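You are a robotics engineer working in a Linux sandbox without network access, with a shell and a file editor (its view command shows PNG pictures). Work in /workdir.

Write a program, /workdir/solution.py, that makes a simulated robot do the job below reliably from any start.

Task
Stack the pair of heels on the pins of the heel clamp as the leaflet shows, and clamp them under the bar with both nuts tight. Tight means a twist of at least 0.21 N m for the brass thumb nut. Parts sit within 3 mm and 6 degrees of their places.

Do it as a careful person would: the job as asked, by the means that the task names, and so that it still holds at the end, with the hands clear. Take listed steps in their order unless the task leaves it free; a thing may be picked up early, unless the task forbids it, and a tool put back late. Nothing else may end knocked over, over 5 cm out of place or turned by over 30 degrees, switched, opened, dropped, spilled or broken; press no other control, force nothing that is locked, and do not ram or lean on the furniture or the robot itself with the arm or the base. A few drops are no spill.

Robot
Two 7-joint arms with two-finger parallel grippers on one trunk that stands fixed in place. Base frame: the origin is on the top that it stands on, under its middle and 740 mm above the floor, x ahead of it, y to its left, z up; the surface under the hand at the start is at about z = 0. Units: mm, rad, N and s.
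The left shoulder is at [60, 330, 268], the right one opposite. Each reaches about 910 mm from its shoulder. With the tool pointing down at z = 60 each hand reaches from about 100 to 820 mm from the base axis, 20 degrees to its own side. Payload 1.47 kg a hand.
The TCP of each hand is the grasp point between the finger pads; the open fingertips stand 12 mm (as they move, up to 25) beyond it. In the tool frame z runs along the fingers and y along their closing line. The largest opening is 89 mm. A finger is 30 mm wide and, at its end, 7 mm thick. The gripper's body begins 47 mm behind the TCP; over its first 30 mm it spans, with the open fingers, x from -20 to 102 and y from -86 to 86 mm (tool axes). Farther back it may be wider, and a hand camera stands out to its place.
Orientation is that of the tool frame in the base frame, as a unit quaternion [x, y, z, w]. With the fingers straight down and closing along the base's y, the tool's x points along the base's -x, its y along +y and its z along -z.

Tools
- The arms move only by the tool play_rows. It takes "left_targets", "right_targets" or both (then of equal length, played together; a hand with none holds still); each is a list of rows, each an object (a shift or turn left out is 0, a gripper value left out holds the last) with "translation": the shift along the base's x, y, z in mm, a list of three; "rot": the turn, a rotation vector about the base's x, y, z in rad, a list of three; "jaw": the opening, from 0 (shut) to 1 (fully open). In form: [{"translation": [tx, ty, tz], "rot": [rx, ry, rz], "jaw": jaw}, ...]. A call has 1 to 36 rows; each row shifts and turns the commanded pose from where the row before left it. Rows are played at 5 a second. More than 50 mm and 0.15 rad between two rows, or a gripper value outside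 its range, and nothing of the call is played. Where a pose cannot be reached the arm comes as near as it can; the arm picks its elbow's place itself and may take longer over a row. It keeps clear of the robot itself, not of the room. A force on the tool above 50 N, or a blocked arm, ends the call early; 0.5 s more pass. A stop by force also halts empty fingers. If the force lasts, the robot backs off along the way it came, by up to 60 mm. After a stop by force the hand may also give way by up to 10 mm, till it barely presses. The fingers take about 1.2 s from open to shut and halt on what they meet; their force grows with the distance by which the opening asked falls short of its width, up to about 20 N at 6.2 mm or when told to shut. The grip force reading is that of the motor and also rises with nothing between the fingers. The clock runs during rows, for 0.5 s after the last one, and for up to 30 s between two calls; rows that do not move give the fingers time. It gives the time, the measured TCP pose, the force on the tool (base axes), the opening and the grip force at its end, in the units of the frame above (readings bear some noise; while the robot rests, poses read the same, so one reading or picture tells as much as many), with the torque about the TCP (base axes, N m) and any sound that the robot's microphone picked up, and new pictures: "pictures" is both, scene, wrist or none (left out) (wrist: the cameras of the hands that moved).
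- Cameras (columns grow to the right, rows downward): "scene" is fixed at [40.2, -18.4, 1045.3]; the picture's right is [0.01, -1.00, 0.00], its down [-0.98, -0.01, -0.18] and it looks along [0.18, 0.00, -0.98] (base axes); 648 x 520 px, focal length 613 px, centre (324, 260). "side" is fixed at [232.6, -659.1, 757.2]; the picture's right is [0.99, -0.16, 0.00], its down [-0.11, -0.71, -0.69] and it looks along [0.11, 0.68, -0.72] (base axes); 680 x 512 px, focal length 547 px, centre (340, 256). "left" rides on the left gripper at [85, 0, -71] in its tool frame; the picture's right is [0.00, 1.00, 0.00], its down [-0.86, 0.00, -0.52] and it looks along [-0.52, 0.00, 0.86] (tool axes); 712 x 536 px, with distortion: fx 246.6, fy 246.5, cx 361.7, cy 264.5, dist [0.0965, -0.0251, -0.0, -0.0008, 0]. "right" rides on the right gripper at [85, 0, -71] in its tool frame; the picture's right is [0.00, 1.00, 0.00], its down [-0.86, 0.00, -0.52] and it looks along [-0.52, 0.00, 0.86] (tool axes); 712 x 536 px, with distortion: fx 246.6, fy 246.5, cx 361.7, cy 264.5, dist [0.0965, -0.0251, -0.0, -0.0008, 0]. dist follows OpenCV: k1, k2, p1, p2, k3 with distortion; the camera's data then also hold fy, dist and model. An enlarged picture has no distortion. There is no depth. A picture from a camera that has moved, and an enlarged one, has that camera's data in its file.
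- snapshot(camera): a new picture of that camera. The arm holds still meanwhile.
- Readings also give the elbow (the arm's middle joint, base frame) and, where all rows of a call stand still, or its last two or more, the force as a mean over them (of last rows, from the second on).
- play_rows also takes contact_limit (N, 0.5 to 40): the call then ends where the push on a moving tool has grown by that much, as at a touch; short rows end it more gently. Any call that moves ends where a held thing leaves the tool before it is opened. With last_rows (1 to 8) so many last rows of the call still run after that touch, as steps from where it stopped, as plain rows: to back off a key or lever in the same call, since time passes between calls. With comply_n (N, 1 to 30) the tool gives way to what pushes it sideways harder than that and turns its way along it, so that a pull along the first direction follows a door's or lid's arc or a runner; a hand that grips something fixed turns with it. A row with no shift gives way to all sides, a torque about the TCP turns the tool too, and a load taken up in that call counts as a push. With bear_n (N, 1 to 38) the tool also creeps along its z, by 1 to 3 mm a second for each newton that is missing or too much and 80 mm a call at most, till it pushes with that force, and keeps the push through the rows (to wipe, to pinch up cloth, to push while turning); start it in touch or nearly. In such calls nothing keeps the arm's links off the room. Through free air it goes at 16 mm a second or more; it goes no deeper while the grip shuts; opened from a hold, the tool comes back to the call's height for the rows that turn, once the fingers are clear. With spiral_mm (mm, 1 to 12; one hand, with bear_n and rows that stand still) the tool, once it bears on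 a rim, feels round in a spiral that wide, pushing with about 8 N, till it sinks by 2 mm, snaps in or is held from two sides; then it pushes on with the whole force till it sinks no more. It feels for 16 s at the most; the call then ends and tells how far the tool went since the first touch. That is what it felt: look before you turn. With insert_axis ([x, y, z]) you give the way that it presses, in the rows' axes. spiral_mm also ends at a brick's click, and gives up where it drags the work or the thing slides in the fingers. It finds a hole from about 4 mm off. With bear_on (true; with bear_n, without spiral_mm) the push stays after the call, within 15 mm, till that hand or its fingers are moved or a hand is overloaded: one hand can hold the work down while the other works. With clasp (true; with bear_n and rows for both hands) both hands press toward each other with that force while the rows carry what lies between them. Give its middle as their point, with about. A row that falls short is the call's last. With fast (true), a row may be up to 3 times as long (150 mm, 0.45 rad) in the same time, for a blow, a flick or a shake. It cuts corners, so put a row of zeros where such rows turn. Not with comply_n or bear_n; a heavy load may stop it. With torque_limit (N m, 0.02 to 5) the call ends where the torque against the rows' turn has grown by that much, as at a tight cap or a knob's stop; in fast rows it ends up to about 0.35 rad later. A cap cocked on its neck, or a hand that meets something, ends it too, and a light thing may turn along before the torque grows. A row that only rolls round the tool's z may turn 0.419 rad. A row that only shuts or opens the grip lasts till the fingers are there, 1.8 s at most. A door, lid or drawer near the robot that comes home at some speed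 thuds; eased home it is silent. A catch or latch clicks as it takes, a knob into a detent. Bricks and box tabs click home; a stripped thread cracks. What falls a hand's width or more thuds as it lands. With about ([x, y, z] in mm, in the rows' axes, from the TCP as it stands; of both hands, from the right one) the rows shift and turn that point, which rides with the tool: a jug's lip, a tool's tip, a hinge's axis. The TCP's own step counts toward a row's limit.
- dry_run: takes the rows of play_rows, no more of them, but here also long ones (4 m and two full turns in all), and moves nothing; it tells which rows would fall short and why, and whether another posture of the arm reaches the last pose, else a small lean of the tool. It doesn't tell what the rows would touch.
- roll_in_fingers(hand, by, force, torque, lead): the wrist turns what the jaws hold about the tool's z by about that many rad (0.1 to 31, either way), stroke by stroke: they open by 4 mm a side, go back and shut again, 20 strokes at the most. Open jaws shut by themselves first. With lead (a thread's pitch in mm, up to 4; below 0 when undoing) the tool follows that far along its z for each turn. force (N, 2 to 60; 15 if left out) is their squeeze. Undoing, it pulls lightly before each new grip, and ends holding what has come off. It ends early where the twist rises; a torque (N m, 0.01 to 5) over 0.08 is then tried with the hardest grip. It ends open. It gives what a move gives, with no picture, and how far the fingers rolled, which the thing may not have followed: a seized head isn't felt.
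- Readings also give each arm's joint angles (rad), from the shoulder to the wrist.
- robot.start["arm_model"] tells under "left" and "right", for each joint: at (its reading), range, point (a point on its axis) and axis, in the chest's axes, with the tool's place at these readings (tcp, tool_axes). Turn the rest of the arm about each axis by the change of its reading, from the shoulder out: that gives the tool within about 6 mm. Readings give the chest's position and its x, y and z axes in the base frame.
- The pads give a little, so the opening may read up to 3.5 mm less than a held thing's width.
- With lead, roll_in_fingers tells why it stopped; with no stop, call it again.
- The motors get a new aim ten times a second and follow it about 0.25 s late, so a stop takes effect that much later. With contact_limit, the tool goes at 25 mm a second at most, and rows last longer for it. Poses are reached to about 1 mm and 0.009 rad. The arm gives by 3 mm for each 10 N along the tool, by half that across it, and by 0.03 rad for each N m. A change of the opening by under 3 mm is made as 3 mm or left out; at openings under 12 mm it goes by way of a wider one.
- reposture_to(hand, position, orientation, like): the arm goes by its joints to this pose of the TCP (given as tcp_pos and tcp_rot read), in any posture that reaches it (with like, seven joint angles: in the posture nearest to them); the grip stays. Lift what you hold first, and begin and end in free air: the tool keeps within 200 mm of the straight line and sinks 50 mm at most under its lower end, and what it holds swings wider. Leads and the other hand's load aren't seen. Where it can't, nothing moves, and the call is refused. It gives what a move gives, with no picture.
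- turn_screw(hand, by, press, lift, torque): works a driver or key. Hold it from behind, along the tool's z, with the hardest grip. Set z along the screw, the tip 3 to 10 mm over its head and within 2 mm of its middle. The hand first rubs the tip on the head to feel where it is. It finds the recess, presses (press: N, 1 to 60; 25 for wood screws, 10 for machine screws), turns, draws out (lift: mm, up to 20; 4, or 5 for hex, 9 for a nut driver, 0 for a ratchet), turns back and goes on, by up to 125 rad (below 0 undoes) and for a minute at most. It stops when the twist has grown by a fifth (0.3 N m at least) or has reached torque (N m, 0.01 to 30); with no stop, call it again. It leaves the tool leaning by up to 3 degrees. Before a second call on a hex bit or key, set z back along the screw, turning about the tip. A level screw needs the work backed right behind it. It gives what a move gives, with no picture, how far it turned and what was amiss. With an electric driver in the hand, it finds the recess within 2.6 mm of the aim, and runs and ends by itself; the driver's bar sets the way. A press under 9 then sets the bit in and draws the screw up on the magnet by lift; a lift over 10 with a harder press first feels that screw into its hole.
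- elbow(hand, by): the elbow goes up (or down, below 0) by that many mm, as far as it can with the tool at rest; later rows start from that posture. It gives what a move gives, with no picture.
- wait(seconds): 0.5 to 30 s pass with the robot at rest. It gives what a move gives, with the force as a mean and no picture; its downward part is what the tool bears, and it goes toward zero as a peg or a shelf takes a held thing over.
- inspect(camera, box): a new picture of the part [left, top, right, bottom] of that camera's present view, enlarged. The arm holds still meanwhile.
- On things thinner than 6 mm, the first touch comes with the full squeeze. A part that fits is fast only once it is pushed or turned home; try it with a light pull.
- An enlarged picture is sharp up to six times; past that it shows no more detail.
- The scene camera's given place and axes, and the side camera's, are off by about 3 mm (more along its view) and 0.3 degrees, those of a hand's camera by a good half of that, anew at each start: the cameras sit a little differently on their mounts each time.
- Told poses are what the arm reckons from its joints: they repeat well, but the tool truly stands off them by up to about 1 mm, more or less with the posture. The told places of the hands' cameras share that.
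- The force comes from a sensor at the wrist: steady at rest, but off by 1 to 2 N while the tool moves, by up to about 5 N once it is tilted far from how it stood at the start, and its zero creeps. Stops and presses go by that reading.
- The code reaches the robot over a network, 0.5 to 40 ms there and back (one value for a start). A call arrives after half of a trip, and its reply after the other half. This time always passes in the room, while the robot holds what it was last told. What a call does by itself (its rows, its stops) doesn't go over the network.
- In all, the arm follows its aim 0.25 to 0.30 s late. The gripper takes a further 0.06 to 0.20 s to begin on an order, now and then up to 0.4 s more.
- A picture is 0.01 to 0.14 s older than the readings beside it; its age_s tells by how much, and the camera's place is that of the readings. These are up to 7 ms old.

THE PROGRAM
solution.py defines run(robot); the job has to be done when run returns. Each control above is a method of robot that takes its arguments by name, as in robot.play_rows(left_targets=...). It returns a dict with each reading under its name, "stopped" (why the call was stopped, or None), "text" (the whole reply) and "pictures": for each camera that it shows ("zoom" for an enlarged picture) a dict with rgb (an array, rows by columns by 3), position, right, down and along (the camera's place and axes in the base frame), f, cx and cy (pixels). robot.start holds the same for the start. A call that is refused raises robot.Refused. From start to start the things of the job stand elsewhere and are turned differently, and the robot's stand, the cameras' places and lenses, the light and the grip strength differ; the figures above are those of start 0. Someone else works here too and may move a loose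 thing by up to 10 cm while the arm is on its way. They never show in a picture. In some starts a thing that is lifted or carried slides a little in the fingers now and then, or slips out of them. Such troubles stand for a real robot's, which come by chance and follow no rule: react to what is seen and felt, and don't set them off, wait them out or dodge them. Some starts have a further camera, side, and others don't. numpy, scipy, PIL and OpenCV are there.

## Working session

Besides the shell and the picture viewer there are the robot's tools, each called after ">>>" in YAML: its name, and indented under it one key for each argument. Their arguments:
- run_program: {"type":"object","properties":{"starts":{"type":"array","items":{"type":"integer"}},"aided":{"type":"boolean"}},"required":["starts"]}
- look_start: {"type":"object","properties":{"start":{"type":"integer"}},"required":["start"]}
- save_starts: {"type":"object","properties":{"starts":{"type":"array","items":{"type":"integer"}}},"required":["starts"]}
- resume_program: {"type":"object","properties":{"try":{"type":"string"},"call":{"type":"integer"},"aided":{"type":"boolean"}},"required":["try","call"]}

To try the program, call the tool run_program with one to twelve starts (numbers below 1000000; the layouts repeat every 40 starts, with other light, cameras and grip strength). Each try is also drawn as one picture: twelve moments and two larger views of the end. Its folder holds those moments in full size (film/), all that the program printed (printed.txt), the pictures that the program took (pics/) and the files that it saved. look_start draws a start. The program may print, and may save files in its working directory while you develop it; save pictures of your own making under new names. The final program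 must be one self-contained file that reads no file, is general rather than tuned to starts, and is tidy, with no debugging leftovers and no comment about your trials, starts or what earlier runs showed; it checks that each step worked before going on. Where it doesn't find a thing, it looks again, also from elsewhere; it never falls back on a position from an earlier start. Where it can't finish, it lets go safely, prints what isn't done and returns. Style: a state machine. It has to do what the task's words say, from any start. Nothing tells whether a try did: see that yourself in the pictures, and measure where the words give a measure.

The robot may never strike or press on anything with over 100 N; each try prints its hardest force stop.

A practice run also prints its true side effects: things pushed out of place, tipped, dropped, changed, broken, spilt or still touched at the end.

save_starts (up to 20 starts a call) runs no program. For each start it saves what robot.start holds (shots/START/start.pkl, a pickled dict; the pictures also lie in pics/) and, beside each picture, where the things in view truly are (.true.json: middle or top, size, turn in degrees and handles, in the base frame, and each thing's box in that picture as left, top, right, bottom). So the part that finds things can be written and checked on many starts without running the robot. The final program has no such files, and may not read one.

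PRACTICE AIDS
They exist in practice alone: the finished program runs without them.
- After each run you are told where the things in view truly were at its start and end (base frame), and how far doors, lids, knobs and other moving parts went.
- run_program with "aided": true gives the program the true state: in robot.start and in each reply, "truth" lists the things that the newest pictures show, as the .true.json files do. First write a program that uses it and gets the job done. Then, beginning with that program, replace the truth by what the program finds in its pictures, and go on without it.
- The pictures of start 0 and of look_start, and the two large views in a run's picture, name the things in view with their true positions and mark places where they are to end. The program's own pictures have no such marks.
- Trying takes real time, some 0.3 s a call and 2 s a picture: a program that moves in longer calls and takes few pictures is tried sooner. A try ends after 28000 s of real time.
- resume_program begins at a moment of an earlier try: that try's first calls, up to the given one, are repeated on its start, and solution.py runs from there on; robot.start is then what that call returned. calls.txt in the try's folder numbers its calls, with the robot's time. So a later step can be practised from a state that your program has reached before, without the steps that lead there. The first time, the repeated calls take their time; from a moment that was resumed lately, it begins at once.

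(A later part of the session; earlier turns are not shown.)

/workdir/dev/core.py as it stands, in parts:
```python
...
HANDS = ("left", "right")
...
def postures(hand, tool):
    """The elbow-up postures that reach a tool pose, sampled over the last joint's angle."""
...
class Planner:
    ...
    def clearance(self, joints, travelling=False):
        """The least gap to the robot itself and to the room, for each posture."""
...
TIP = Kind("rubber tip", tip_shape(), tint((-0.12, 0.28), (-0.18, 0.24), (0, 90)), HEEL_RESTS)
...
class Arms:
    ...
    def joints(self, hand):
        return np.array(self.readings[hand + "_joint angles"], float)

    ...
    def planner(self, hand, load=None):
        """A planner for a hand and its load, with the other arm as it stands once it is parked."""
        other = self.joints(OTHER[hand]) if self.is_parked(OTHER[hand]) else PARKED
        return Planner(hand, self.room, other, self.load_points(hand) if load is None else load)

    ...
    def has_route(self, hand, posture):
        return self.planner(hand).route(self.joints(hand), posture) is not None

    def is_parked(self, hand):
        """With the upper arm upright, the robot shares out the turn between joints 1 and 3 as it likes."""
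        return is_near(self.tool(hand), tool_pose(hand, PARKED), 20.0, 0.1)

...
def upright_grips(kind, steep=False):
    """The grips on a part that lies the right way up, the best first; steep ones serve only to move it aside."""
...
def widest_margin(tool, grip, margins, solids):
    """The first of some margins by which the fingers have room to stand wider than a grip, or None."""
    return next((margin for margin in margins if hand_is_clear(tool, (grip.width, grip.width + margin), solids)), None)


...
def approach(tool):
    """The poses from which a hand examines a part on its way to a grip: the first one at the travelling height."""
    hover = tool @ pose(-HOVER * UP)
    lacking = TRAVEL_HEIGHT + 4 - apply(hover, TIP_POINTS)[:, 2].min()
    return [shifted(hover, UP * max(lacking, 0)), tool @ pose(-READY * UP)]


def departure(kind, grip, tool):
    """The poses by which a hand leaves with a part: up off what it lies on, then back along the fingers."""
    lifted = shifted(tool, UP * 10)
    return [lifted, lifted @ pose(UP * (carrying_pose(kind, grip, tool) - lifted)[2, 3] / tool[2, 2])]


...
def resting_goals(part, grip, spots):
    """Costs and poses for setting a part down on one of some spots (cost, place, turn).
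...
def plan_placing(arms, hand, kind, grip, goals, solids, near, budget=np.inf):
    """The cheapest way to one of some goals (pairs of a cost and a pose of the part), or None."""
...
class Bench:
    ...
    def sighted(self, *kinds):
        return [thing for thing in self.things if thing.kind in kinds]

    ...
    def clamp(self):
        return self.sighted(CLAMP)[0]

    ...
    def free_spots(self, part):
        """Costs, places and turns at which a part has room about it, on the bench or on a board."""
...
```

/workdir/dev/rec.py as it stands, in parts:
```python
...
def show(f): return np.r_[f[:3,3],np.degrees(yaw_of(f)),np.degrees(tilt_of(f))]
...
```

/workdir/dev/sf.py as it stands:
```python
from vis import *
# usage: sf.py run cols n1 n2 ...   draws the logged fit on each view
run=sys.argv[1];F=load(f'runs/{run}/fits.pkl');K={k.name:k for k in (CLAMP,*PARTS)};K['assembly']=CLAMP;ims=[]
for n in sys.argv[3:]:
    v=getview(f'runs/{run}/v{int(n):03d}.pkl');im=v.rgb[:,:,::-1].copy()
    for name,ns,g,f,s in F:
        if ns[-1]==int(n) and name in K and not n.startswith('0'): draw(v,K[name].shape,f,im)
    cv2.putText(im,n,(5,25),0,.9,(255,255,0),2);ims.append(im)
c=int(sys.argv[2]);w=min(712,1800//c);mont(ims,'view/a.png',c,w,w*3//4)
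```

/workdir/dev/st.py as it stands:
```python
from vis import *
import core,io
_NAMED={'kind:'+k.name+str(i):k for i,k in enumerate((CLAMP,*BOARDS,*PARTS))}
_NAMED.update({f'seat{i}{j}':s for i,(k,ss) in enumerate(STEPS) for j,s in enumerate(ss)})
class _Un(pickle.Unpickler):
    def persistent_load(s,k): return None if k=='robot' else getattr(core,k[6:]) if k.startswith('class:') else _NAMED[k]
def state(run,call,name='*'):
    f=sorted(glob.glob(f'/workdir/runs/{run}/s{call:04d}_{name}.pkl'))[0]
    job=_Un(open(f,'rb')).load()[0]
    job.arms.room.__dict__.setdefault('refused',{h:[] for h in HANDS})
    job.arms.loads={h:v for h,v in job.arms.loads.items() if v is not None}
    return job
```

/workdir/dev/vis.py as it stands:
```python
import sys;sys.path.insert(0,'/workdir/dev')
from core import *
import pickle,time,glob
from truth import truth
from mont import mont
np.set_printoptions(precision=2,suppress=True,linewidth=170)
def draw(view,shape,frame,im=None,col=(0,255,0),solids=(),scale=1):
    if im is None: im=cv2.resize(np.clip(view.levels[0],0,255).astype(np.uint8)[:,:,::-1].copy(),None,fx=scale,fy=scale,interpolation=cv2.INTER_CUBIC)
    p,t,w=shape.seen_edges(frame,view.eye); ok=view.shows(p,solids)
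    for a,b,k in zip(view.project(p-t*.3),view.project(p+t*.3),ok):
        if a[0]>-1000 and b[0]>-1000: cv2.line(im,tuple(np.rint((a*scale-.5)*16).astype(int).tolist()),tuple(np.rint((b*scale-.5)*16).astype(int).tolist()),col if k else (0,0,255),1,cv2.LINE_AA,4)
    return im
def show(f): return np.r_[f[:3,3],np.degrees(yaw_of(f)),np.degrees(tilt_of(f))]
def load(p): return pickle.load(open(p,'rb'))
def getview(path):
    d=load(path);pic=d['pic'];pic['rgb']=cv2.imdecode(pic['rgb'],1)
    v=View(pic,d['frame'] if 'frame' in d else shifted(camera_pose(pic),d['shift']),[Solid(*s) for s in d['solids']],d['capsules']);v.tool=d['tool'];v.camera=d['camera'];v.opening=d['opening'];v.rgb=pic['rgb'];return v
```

```bash
cd /workdir; awk '/== choose.*rubber/{f=1} f' runs/036_start323/log.txt | grep -v "fit assembly" | awk '/Setback/{n++} n<6' | cut -c1-220 | tail -60; echo; awk '/DROP/{f=1} 1' runs/036_start344/log.txt | grep -E "^== (examine|search|choose)|Setback|fit rubber" | tail -52 | head -30 | cut -c1-150; echo; grep -E "^== |Setback|fit medium" runs/036_start350/log.txt | tail -32 | cut -c1-150
```

```text
   c255 t421.4 repo r   -> [208.4, -347.0, 225.4] F[0.0, -0.3, -1.2] T[0.05, -0.01, 0.0] o88.8 g0.2 
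   refused reposture_to was refused: it found no way there; nothing moved
   c256 t422.3 repo r   -> [185.3, -342.6, 226.9] F[-0.2, 0.5, -0.9] T[-0.07, -0.04, -0.01] o88.8 g0.0 
   refused reposture_to was refused: it found no way there; nothing moved
!! Setback reposture_to was refused: it found no way there; nothing moved
== recover c256 t422.3 cpu124 rubber tip 
== choose c256 t422.3 cpu124 rubber tip 
== search c256 t422.3 cpu124 rubber tip 
   c257 t426.5 repo r   -> [376.4, -688.5, 194.7] F[0.6, -0.1, -1.1] T[-0.12, -0.04, -0.02] o88.8 g0.1 
   c258 t428.4 repo r   -> [376.5, -713.2, 161.8] F[0.1, 0.2, -0.7] T[-0.09, 0.0, -0.01] o88.8 g0.1 
   c259 t430.4 repo r   -> [295.8, -581.1, 190.4] F[0.4, 0.5, 0.1] T[-0.04, 0.02, 0.02] o88.8 g0.0 
   c260 t432.5 repo r   -> [260.1, -139.9, 299.6] F[-0.8, 0.0, -0.6] T[0.0, -0.11, 0.01] o88.8 g0.1 
   fit rubber tip v[91] [ 172.54 -334.82    0.4    25.38    0.45] sup0.97 seen1.00 moved[ 0.07 -1.42 -2.66] 1.1
== choose c262 t432.5 cpu127 rubber tip 
!! Setback no hand can take up a rubber tip as it seems to lie
== recover c262 t432.5 cpu143 rubber tip 
== search c262 t432.5 cpu143 rubber tip 
   c263 t453.2 repo r   -> [418.5, 15.0, 374.9] F[-1.4, 1.0, -0.1] T[-0.06, -0.03, -0.22] o88.8 g0.1 
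   c264 t455.1 repo r   -> [477.5, -308.8, 197.5] F[-0.8, 0.7, -0.9] T[-0.03, -0.13, -0.1] o88.8 g0.0 
   c265 t456.9 repo r   -> [266.3, -549.7, 163.3] F[-0.4, 0.5, -1.2] T[-0.08, -0.14, -0.03] o88.8 g0.1 
   refused reposture_to was refused: it found no way there; nothing moved
   c266 t458.3 repo r   -> [255.2, -399.4, 191.2] F[-0.6, 0.1, -0.8] T[-0.01, -0.1, -0.01] o88.8 g0.1 
   refused reposture_to was refused: it found no way there; nothing moved
   c267 t459.4 repo r   -> [216.8, -353.2, 209.9] F[0.1, 0.3, -0.8] T[-0.02, 0.01, 0.0] o88.8 g0.1 
   refused reposture_to was refused: it found no way there; nothing moved
   c268 t460.3 repo r   -> [193.7, -339.3, 219.8] F[0.0, -0.5, -1.1] T[0.09, 0.0, 0.0] o88.8 g0.0 
   refused reposture_to was refused: it found no way there; nothing moved
!! Setback reposture_to was refused: it found no way there; nothing moved
== recover c268 t460.3 cpu144 rubber tip 
== choose c268 t460.3 cpu144 rubber tip 
== search c268 t460.3 cpu144 rubber tip 
   c269 t465.0 repo r   -> [401.7, -656.4, 258.2] F[0.3, 0.2, -1.2] T[-0.2, -0.03, -0.04] o88.8 g0.1 
   c270 t466.3 repo r   -> [439.8, -698.1, 219.6] F[0.4, 0.2, -0.9] T[-0.14, 0.0, -0.04] o88.8 g0.0 
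   c271 t467.7 repo r   -> [446.8, -724.3, 249.1] F[0.2, -0.1, -1.3] T[-0.09, 0.0, -0.02] o88.8 g0.0 
   c272 t469.4 repo r   -> [370.4, -412.5, 220.9] F[0.1, 0.0, -0.4] T[0.0, 0.04, -0.01] o88.8 g0.1 
   c273 t471.2 repo r   -> [260.1, -139.9, 300.2] F[-0.1, 0.7, -0.9] T[-0.09, -0.03, 0.01] o88.8 g0.0 
   fit rubber tip v[93] [ 172.29 -334.49    0.99   25.29    0.44] sup0.98 seen1.00 moved[-0.68 -1.83 -1.84] 1.2
== choose c275 t471.2 cpu147 rubber tip 
!! Setback no hand can take up a rubber tip as it seems to lie
== recover c275 t471.2 cpu159 rubber tip 
== search c275 t471.2 cpu159 rubber tip 
   c276 t488.1 repo r   -> [466.5, -26.7, 281.4] F[-1.2, 0.6, -0.8] T[-0.01, -0.15, -0.13] o88.8 g0.0 
   c277 t490.9 repo r   -> [356.6, -313.6, 158.3] F[-0.5, 0.6, -0.3] T[-0.07, -0.06, -0.05] o88.8 g0.1 
   refused reposture_to was refused: it found no way there; nothing moved
   c278 t492.5 repo r   -> [261.8, -307.0, 188.7] F[-0.3, 0.3, -0.9] T[-0.01, -0.06, -0.02] o88.8 g0.0 
   refused reposture_to was refused: it found no way there; nothing moved
   c279 t493.6 repo r   -> [215.2, -315.6, 207.8] F[-0.1, 0.1, -0.8] T[0.0, -0.01, 0.0] o88.8 g0.0 
   refused reposture_to was refused: it found no way there; nothing moved
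   c280 t494.6 repo r   -> [192.2, -322.5, 219.0] F[-0.1, -0.1, -0.5] T[0.02, -0.01, 0.0] o88.8 g0.1 
   refused reposture_to was refused: it found no way there; nothing moved
!! Setback reposture_to was refused: it found no way there; nothing moved
== recover c280 t494.6 cpu161 rubber tip 
== choose c280 t494.6 cpu161 rubber tip 
== search c280 t494.6 cpu161 rubber tip 
   c281 t499.0 repo r   -> [436.2, -618.6, 259.8] F[-0.2, -0.2, -0.6] T[-0.09, -0.05, 0.04] o88.8 g0.0 
   c282 t500.7 repo r   -> [369.9, -787.4, 267.0] F[0.2, -0.2, -0.7] T[-0.06, 0.03, -0.04] o88.8 g0.1 
   c283 t502.4 repo r   -> [375.9, -449.3, 229.0] F[0.2, 0.0, -0.2] T[0.0, 0.02, -0.01] o88.8 g0.0 
   c284 t504.1 repo r   -> [260.4, -140.2, 299.6] F[-0.8, -0.3, -0.9] T[0.04, -0.1, 0.0] o88.8 g0.0 
   fit rubber tip v[95] [ 172.57 -334.9     1.03   25.37    0.41] sup0.97 seen1.00 moved[-0.45 -2.34 -1.52] 1.4
== choose c286 t504.1 cpu164 rubber tip 

   fit rubber tip v[94] [251.71  63.47  38.17 173.05   0.04] sup0.82 seen0.73 moved[-1.23 -0.28 -3.62] 3.1
!! Setback the rubber tip is not where it was
== search c288 t492.4 cpu126 rubber tip 
   fit rubber tip v[97] [252.96  69.92  53.54 173.54  12.33] sup0.63 seen0.94 moved[0.93 0.9  3.42] 4.4
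== choose c293 t497.1 cpu128 rubber tip 
== examine c293 t497.1 cpu129 rubber tip left grip0.0 cost0.4
   fit rubber tip v[98] [252.7   64.16  40.81 173.39   2.32] sup0.70 seen0.96 moved[ -0.26  -5.75 -12.73] 11.1
!! Setback the rubber tip does not lie as it seemed to
== choose c296 t504.2 cpu130 rubber tip 
== examine c296 t504.2 cpu134 rubber tip left grip0.0 cost0.0 ASIDE
   fit rubber tip v[99] [251.78  63.51  38.19 173.12   0.13] sup0.84 seen0.69 moved[-0.93 -0.65 -2.63] 2.4
!! Setback the rubber tip is not where it was
== search c299 t512.1 cpu135 rubber tip 
   fit rubber tip v[102] [252.45  70.2   54.02 171.67  19.64] sup0.64 seen1.00 moved[-0.29  1.    3.34] 18.3
== choose c304 t516.9 cpu137 rubber tip 
== examine c304 t516.9 cpu138 rubber tip right grip0.0 cost0.7
   fit rubber tip v[103] [249.61  66.57  48.77 173.75   8.59] sup0.73 seen0.94 moved[-2.83 -3.63 -5.25] 27.1
!! Setback the rubber tip does not lie as it seemed to
== choose c309 t528.1 cpu139 rubber tip 
== examine c309 t528.1 cpu140 rubber tip left grip0.0 cost0.7
   fit rubber tip v[104] [251.5   62.91  38.19 173.1    0.1 ] sup0.95 seen0.64 moved[  1.89  -3.66 -10.58] 8.6
!! Setback the rubber tip is not where it was
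== search c314 t538.2 cpu140 rubber tip 
   fit rubber tip v[107] [252.92  70.89  54.25 173.69  10.91] sup0.66 seen0.94 moved[0.89 0.98 2.8 ] 2.5
== choose c319 t545.6 cpu143 rubber tip 
== examine c319 t545.6 cpu144 rubber tip left grip0.0 cost0.4
   fit rubber tip v[108] [257.17  71.39  49.76 172.07  12.83] sup0.30 seen1.00 moved[ 4.26  0.5  -4.48] 15.6
!! Setback the rubber tip is not where it was
== search c322 t552.0 cpu145 rubber tip 
   fit rubber tip v[111] [252.16  71.03  54.8  171.48  21.01] sup0.65 seen1.00 moved[-0.18  1.18  3.55] 18.4

== align c36 t86.5 cpu56 wide lift 
== insert c41 t88.4 cpu57 wide lift 
== check c45 t98.2 cpu57 wide lift 
== choose c46 t98.2 cpu57 wide lift 
== choose c46 t98.2 cpu57 wide lift 
== examine c46 t98.2 cpu62 wide lift left grip0.7 cost4.1
!! Setback the wide lift is not where it was
== recover c52 t112.8 cpu63 wide lift 
== search c53 t115.7 cpu63 wide lift 
== choose c57 t121.8 cpu67 wide lift 
== examine c57 t121.8 cpu69 wide lift right grip0.0 cost2.1
== grasp c65 t139.3 cpu72 wide lift 
== carry c70 t149.6 cpu72 wide lift 
== align c71 t151.7 cpu73 wide lift 
== insert c76 t153.4 cpu74 wide lift 
== check c80 t163.3 cpu74 wide lift 
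== choose c81 t163.3 cpu74 wide lift 
== choose c81 t163.3 cpu74 wide lift 
== examine c81 t163.3 cpu74 medium lift right grip0.0 cost0.9
   fit medium lift v[43] [287.75 260.48   8.73   4.94   0.18] sup0.91 seen1.00 moved[ 0.68 -0.07  0.55] 0.3
   fit medium lift v[44] [288.18 260.22   8.48   4.84   0.16] sup0.91 seen1.00 moved[ 0.42 -0.26 -0.24] 0.2
== grasp c86 t169.5 cpu75 medium lift 
== carry c91 t178.1 cpu75 medium lift 
== align c95 t184.5 cpu75 medium lift 
!! Setback the medium lift has slipped out of the fingers
== recover c95 t184.5 cpu75 medium lift 
== search c96 t186.7 cpu75 medium lift 
   fit medium lift v[48] [220.55 -70.71  30.1  -86.78  16.2 ] sup0.47 seen0.87 moved[0.6  0.6  0.76] 10.0
   fit medium lift v[51] [217.   -71.37  21.06 -72.14   3.5 ] sup0.41 seen0.79 moved[-0.68  0.84 -2.44] 3.2
== give_up c139 t244.1 cpu101 medium lift 
== recover c139 t244.1 cpu101 medium lift 
== finish c139 t244.1 cpu101 medium lift 
```

```bash
cd /workdir; awk '/== check.*rubber/{f=1} f' runs/036_start323/log.txt | grep -v "fit assembly" | head -32 | cut -c1-200; grep -E "^== (examine|search|choose|check)|Setback|fit rubber" runs/036_start344/log.txt | awk '/rubber/{f=1} f' | head -34 | cut -c1-150; python3 dev/sf.py 036_start350 3 047 48 51; cp view/a.png view/b.png;  python3 dev/sf.py 036_start344 3 095 096 97
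```

```text
== check c237 t383.1 cpu113 rubber tip 
   fit rubber tip v[87] [ 281.33 -238.88   38.72   86.19    0.08] sup0.97 seen1.00 moved[-0.17 -0.35 -0.08] 0.1
== choose c238 t383.1 cpu113 rubber tip 
== choose c238 t383.1 cpu113 rubber tip 
== examine c238 t383.1 cpu121 rubber tip right grip1.0 cost2.0 ASIDE
   c239 t392.8 repo r   -> [278.9, -270.6, 136.7] F[0.2, 0.3, -0.4] T[-0.05, 0.04, 0.0] o56.4 g0.0 
   c240 t394.3 repo r   -> [228.2, -312.2, 127.7] F[-0.5, 0.8, -0.4] T[-0.1, -0.05, 0.04] o56.4 g0.0 
   c241 t396.0 play r n1 d[0. 0. 0.] r[0. 0. 0.] jaw0  -> [227.7, -312.0, 127.2] F[-0.5, 0.2, -0.1] T[-0.02, -0.05, 0.01] o0.0 g18.2 
   fit rubber tip v[88] [ 173.82 -312.38    0.47   26.77    0.21] sup0.97 seen1.00 moved[-2.25 -0.44  0.09] 2.3
   c243 t397.5 play r n3 d[-26.24   0.93 -57.43] r[0.  0.1 2.4]  -> [201.5, -311.0, 70.4] F[0.1, 0.1, -0.3] T[-0.01, 0.04, 0.01] o0.0 g18.5 
   fit rubber tip v[89] [ 173.93 -312.23    0.24   26.87    0.23] sup0.97 seen1.00 moved[ 0.11  0.15 -0.23] 0.2
== draw_out c244 t397.5 cpu122 rubber tip 
   c245 t398.7 play r n2 d[-11.71  -0.34 -27.8 ] r[ 0.1 -0.1  0.1]  -> [190.1, -311.5, 42.6] F[0.1, 0.4, -0.2] T[-0.04, 0.04, 0.01] o0.0 g18.7 
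   c246 t400.2 play r n12 d[ -3.12  -0.12 -27.37] r[0. 0. 0.] {'contact_limit': 3.0} -> [189.3, -311.4, 36.4] F[0.1, 0.6, 0.5] T[-0.04, 0.01, 0.02] o0.0 g16.7 stopped in row 5 (right hand): the force 
   c247 t403.7 play r n15 d[ -9.06 -33.81   0.  ] r[0. 0. 0.] {'bear_n': 4.0} -> [180.1, -345.8, 36.4] F[0.8, 2.2, 3.0] T[0.08, -0.05, 0.01] o0.0 g17.1 
   c248 t405.9 play r n8 d[ 0.    0.   85.05] r[0. 0. 0.]  -> [180.0, -346.0, 120.5] F[-0.2, 0.3, -0.6] T[-0.04, 0.01, 0.01] o0.0 g18.9 
   c249 t407.8 play r n1 d[0. 0. 0.] r[0. 0. 0.] jaw89  -> [180.3, -345.9, 120.6] F[-0.2, 0.5, -0.6] T[-0.07, 0.01, 0.03] o88.8 g0.1 
== search c249 t407.8 cpu122 rubber tip 
   c250 t412.7 repo r   -> [365.5, -116.3, 230.4] F[-1.1, 0.8, -1.0] T[-0.01, -0.16, -0.14] o88.8 g0.0 
   c251 t414.1 repo r   -> [309.4, 18.1, 453.6] F[-1.7, 1.2, -0.8] T[0.08, -0.01, -0.27] o88.8 g0.1 
   c252 t416.1 repo r   -> [314.3, -48.4, 167.4] F[-1.5, 0.4, -0.6] T[0.0, -0.15, -0.12] o88.8 g0.1 
   c253 t418.6 repo r   -> [322.1, -458.4, 229.1] F[-0.3, 0.3, -0.9] T[-0.05, -0.1, 0.01] o88.8 g0.1 
   refused reposture_to was refused: it found no way there; nothing moved
   c254 t420.5 repo r   -> [252.3, -368.5, 222.4] F[0.0, -0.1, -0.8] T[0.01, -0.04, 0.0] o88.8 g0.0 
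   refused reposture_to was refused: it found no way there; nothing moved
   c255 t421.4 repo r   -> [208.4, -347.0, 225.4] F[0.0, -0.3, -1.2] T[0.05, -0.01, 0.0] o88.8 g0.2 
   refused reposture_to was refused: it found no way there; nothing moved
   c256 t422.3 repo r   -> [185.3, -342.6, 226.9] F[-0.2, 0.5, -0.9] T[-0.07, -0.04, -0.01] o88.8 g0.0 
   refused reposture_to was refused: it found no way there; nothing moved
!! Setback reposture_to was refused: it found no way there; nothing moved
== recover c256 t422.3 cpu124 rubber tip 
== choose c256 t422.3 cpu124 rubber tip 
   fit rubber tip v[10] [ 147.01  -99.37    0.98 -143.23    0.07] sup0.97 seen1.00 moved[-1.53  1.73 -2.86] 1.2
   fit rubber tip v[11] [ 261.26 -206.69    8.37 -161.58    0.24] sup0.98 seen1.00 moved[ 1.13 -0.39  2.11] 0.9
== choose c27 t62.6 cpu59 None 
== examine c27 t62.6 cpu59 wide lift left grip0.0 cost0.7
!! Setback the wide lift has slipped out of the fingers
== search c43 t98.9 cpu61 wide lift 
== choose c46 t103.6 cpu63 wide lift 
== examine c46 t103.6 cpu64 wide lift left grip0.7 cost1.7
== check c66 t136.6 cpu68 wide lift 
== choose c67 t136.6 cpu69 wide lift 
== choose c67 t136.6 cpu69 wide lift 
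== examine c67 t136.6 cpu71 wide lift right grip0.0 cost1.6
== check c90 t175.4 cpu75 wide lift 
== choose c91 t175.4 cpu76 wide lift 
== choose c91 t175.4 cpu76 wide lift 
== examine c91 t175.4 cpu76 medium lift left grip0.0 cost0.8
== check c113 t210.6 cpu81 medium lift 
== choose c114 t210.6 cpu81 medium lift 
== choose c114 t210.6 cpu81 medium lift 
== examine c114 t210.6 cpu82 medium lift right grip0.0 cost0.9
!! Setback the medium lift has slipped out of the fingers
== search c132 t243.1 cpu85 medium lift 
== choose c135 t247.4 cpu86 medium lift 
== examine c135 t247.4 cpu86 medium lift left grip0.7 cost1.4
== check c158 t281.5 cpu90 medium lift 
== choose c159 t281.5 cpu91 medium lift 
== choose c159 t281.5 cpu91 medium lift 
== examine c159 t281.5 cpu94 narrow lift right grip3.0 cost5.2
== check c184 t322.3 cpu98 narrow lift 
== choose c185 t322.3 cpu99 narrow lift 
== choose c185 t322.3 cpu99 narrow lift 
== examine c185 t322.3 cpu100 narrow lift right grip0.0 cost0.5
== check c205 t349.7 cpu102 narrow lift 
== choose c206 t349.7 cpu103 narrow lift 
```

View /workdir/view/b.png

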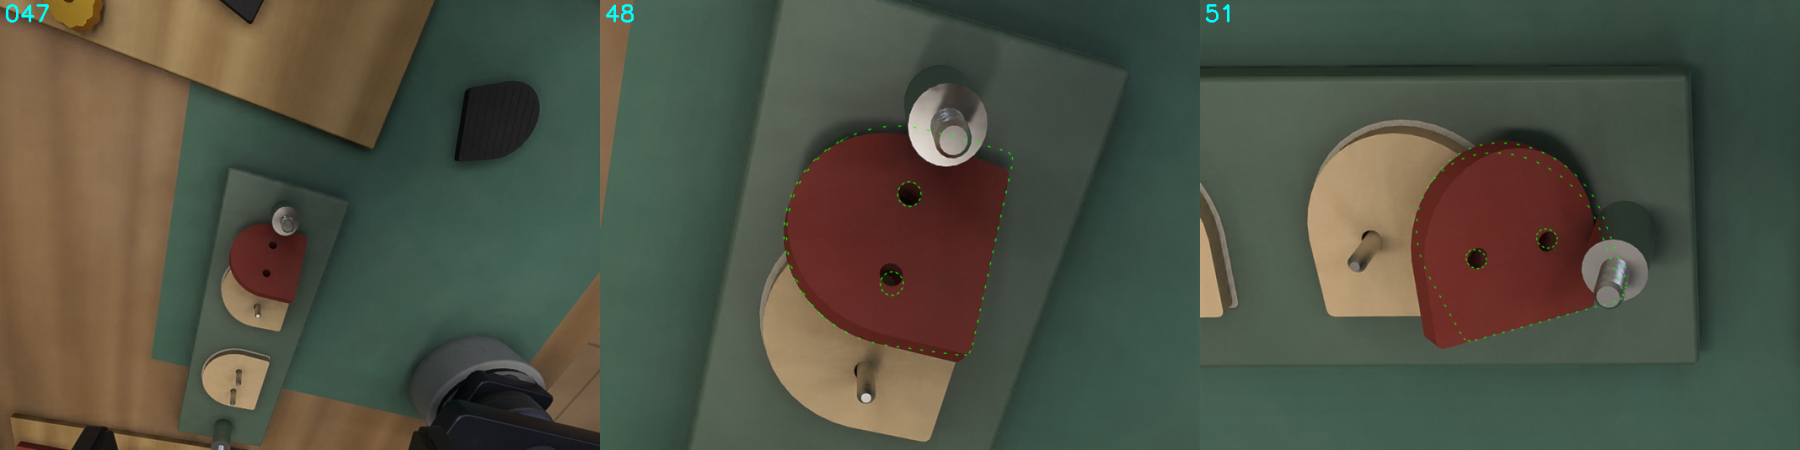

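View /workdir/view/a.png

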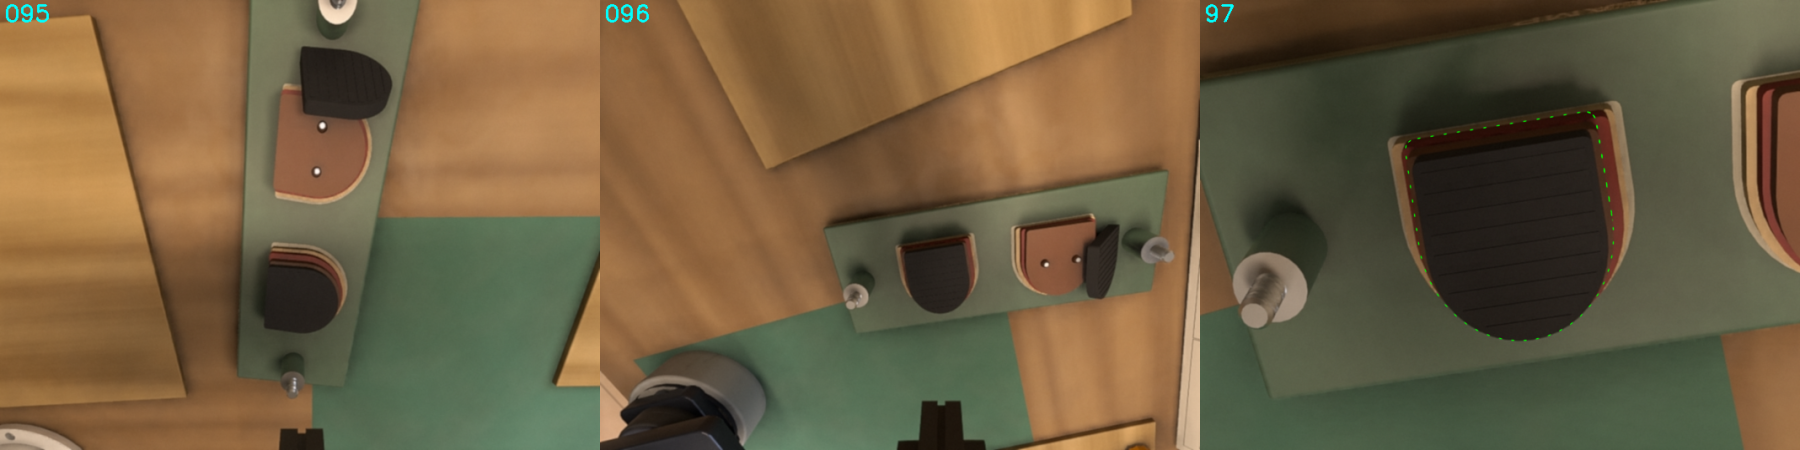

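```bash
cd /workdir; ls -d runs/*_start{3,43,83,123,163,203,243,283} 2>/dev/null; grep -E "^== examine.*rubber|Setback" runs/032_start243/log.txt | cut -c1-150;  awk '/== examine.*rubber/{n++} n==2' runs/032_start243/log.txt | head -12 | cut -c1-160; cat > dev/t57.py <<'EOF'
from st import *
for run,c in (('036_start323',238),('036_start323',262)):
    J=state(run,c,'choose');A=J.arms;B=J.bench
    part=B.sighted(TIP)[0];print(show(part.frame),show(B.clamp.frame),len(B.sighted(TIP)))
    solids=B.solids(part);spots=B.free_spots(part)
    for grip,hand in itertools.product(upright_grips(TIP,True),HANDS):
        tool=grip.tool(part.frame);m=widest_margin(tool,grip,(14,10,7),solids)
        pl=A.planner(hand);js=postures(hand,tool);g=pl.clearance(js[::5]).max() if len(js) else None
        run=m and pl.run([*approach(tool),tool,*departure(TIP,grip,tool)],None if A.is_parked(hand) else A.joints(hand))
        p=run and plan_placing(A,hand,TIP,grip,resting_goals(part,grip,spots),solids,run.last)
        if g is not None and g>-8: print(hand,round(grip.cost,1),round(grip.width),'z',tool[:3,2],'x',tool[:3,0],m,round(g),bool(run),bool(p),p and A.has_route(hand,run.first))
EOF
cd dev; python3 t57.py
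```

```text
runs/024_start3
runs/031_start83
runs/032_start243
== examine c27 t46.8 cpu46 rubber tip right grip0.0 cost1.3
== examine c240 t403.6 cpu123 rubber tip left grip3.0 cost4.4
== examine c262 t431.5 cpu126 rubber tip left grip0.0 cost1.7
== examine c240 t403.6 cpu123 rubber tip left grip3.0 cost4.4
   c241 t408.4 repo l   -> [275.3, -317.9, 249.2] F[-0.4, -0.9, -0.6] T[0.14, -0.07, 0.03] o58.8 g0.1 
   c242 t410.2 repo l   -> [208.0, -296.2, 121.5] F[-0.6, -1.2, -0.3] T[0.16, -0.06, -0.02] o58.8 g0.1 
   c243 t411.5 play l n1 d[0. 0. 0.] r[0. 0. 0.] jaw62  -> [208.0, -296.6, 121.6] F[-0.5, -1.1, -0.4] T[0.15, -0.04, -0.02] o61.6 g0.0 
   fit rubber tip v[96] [ 174.49 -310.95    0.4    24.45    0.15] sup0.97 seen1.00 moved[-1.74 -0.06  0.28] 0.3
   c245 t412.9 play l n3 d[-20.64  -9.06 -57.91] r[ 0.1  0.2 -0. ]  -> [187.0, -305.7, 64.2] F[-0.6, -1.3, -0.1] T[0.17, -0.08, -0.03] o61.6 g0.2 
   fit rubber tip v[97] [ 174.2  -311.29    0.27   24.44    0.1 ] sup0.97 seen1.00 moved[-0.29 -0.34 -0.13] 0.1
== grasp c246 t412.9 cpu123 rubber tip 
   c247 t413.9 play l n1 d[-1.5  -0.86 -3.89] r[-0.  0. -0.]  -> [185.3, -306.3, 60.5] F[-0.6, -1.6, -0.3] T[0.21, -0.07, -0.04] o61.6 g0.1 
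   c248 t416.9 play l n12 d[-10.63  -4.77 -31.94] r[0. 0. 0.] {'contact_limit': 5.0} -> [174.6, -310.6, 27.9] F[-0.6, -1.1, -0.1] T[0.15, -0.06, -0.02] o61.6 g0
   c249 t418.8 play l n1 d[0. 0. 0.] r[0. 0. 0.] jaw0  -> [174.9, -310.6, 28.4] F[-1.0, -0.4, 2.4] T[0.2, -0.08, -0.02] o46.0 g25.5 
   c250 t419.6 play l n1 d[ 0.  0. 10.] r[0. 0. 0.]  -> [175.0, -310.6, 36.6] F[-1.1, -1.4, -0.5] T[0.18, -0.14, -0.02] o46.0 g26.3 
[ 176.06 -311.94    0.37   24.49    0.33] [ 278.32 -282.9     0.29   86.19    0.1 ] 1
left 0.9 48 z [ 0. -0. -1.] x [0.91 0.41 0.  ] 14 -5 False False None
right 0.9 48 z [ 0. -0. -1.] x [0.91 0.41 0.  ] 14 -5 False False None
left 1.5 48 z [-0.15 -0.07 -0.99] x [ 0.9   0.41 -0.17] 14 2 False False None
right 1.5 48 z [-0.15 -0.07 -0.99] x [ 0.9   0.41 -0.17] 14 2 False False None
left 3.0 48 z [-0.31 -0.15 -0.94] x [ 0.86  0.39 -0.34] None 19 False False None
right 3.0 48 z [-0.31 -0.15 -0.94] x [ 0.86  0.39 -0.34] None 19 False False None
left 4.5 48 z [-0.43 -0.2  -0.88] x [ 0.8   0.36 -0.48] None 14 False False None
right 4.5 48 z [-0.43 -0.2  -0.88] x [ 0.8   0.36 -0.48] None 14 False False None
left 4.5 48 z [-0.43 -0.2  -0.88] x [-0.8  -0.36  0.48] 14 -8 False False None
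right 4.5 48 z [-0.43 -0.2  -0.88] x [-0.8  -0.36  0.48] 14 -8 False False None
left 5.0 48 z [-0.55 -0.25 -0.8 ] x [ 0.73  0.33 -0.6 ] None -4 False False None
right 5.0 48 z [-0.55 -0.25 -0.8 ] x [ 0.73  0.33 -0.6 ] None -4 False False None
left 5.0 48 z [-0.55 -0.25 -0.8 ] x [-0.73 -0.33  0.6 ] None 12 False False None
right 5.0 48 z [-0.55 -0.25 -0.8 ] x [-0.73 -0.33  0.6 ] None 12 False False None
left 6.0 48 z [-0.65 -0.3  -0.7 ] x [-0.64 -0.29  0.72] None 12 False False None
right 6.0 48 z [-0.65 -0.3  -0.7 ] x [-0.64 -0.29  0.72] None 12 False False None
[ 172.54 -334.82    0.4    25.38    0.45] [ 278.32 -282.9     0.29   86.19    0.1 ] 1
left 1.5 48 z [-0.15 -0.08 -0.99] x [ 0.89  0.42 -0.17] 14 -3 False False None
right 1.5 48 z [-0.15 -0.08 -0.99] x [ 0.89  0.42 -0.17] 14 -3 False False None
left 3.0 48 z [-0.3  -0.15 -0.94] x [ 0.85  0.4  -0.34] None 5 False False None
right 3.0 48 z [-0.3  -0.15 -0.94] x [ 0.85  0.4  -0.34] None 5 False False None
left 4.5 48 z [-0.43 -0.21 -0.88] x [ 0.8   0.37 -0.48] None 6 False False None
right 4.5 48 z [-0.43 -0.21 -0.88] x [ 0.8   0.37 -0.48] None 6 False False None
left 5.0 48 z [-0.54 -0.26 -0.8 ] x [ 0.72  0.34 -0.6 ] None -4 False False None
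right 5.0 48 z [-0.54 -0.26 -0.8 ] x [ 0.72  0.34 -0.6 ] None -4 False False None
left 5.0 48 z [-0.54 -0.26 -0.8 ] x [-0.72 -0.34  0.6 ] None 7 False False None
right 5.0 48 z [-0.54 -0.26 -0.8 ] x [-0.72 -0.34  0.6 ] None 7 False False None
left 6.0 48 z [-0.64 -0.31 -0.7 ] x [-0.63 -0.3   0.71] None 11 False False None
right 6.0 48 z [-0.64 -0.31 -0.7 ] x [-0.63 -0.3   0.71] None 11 False False None
```

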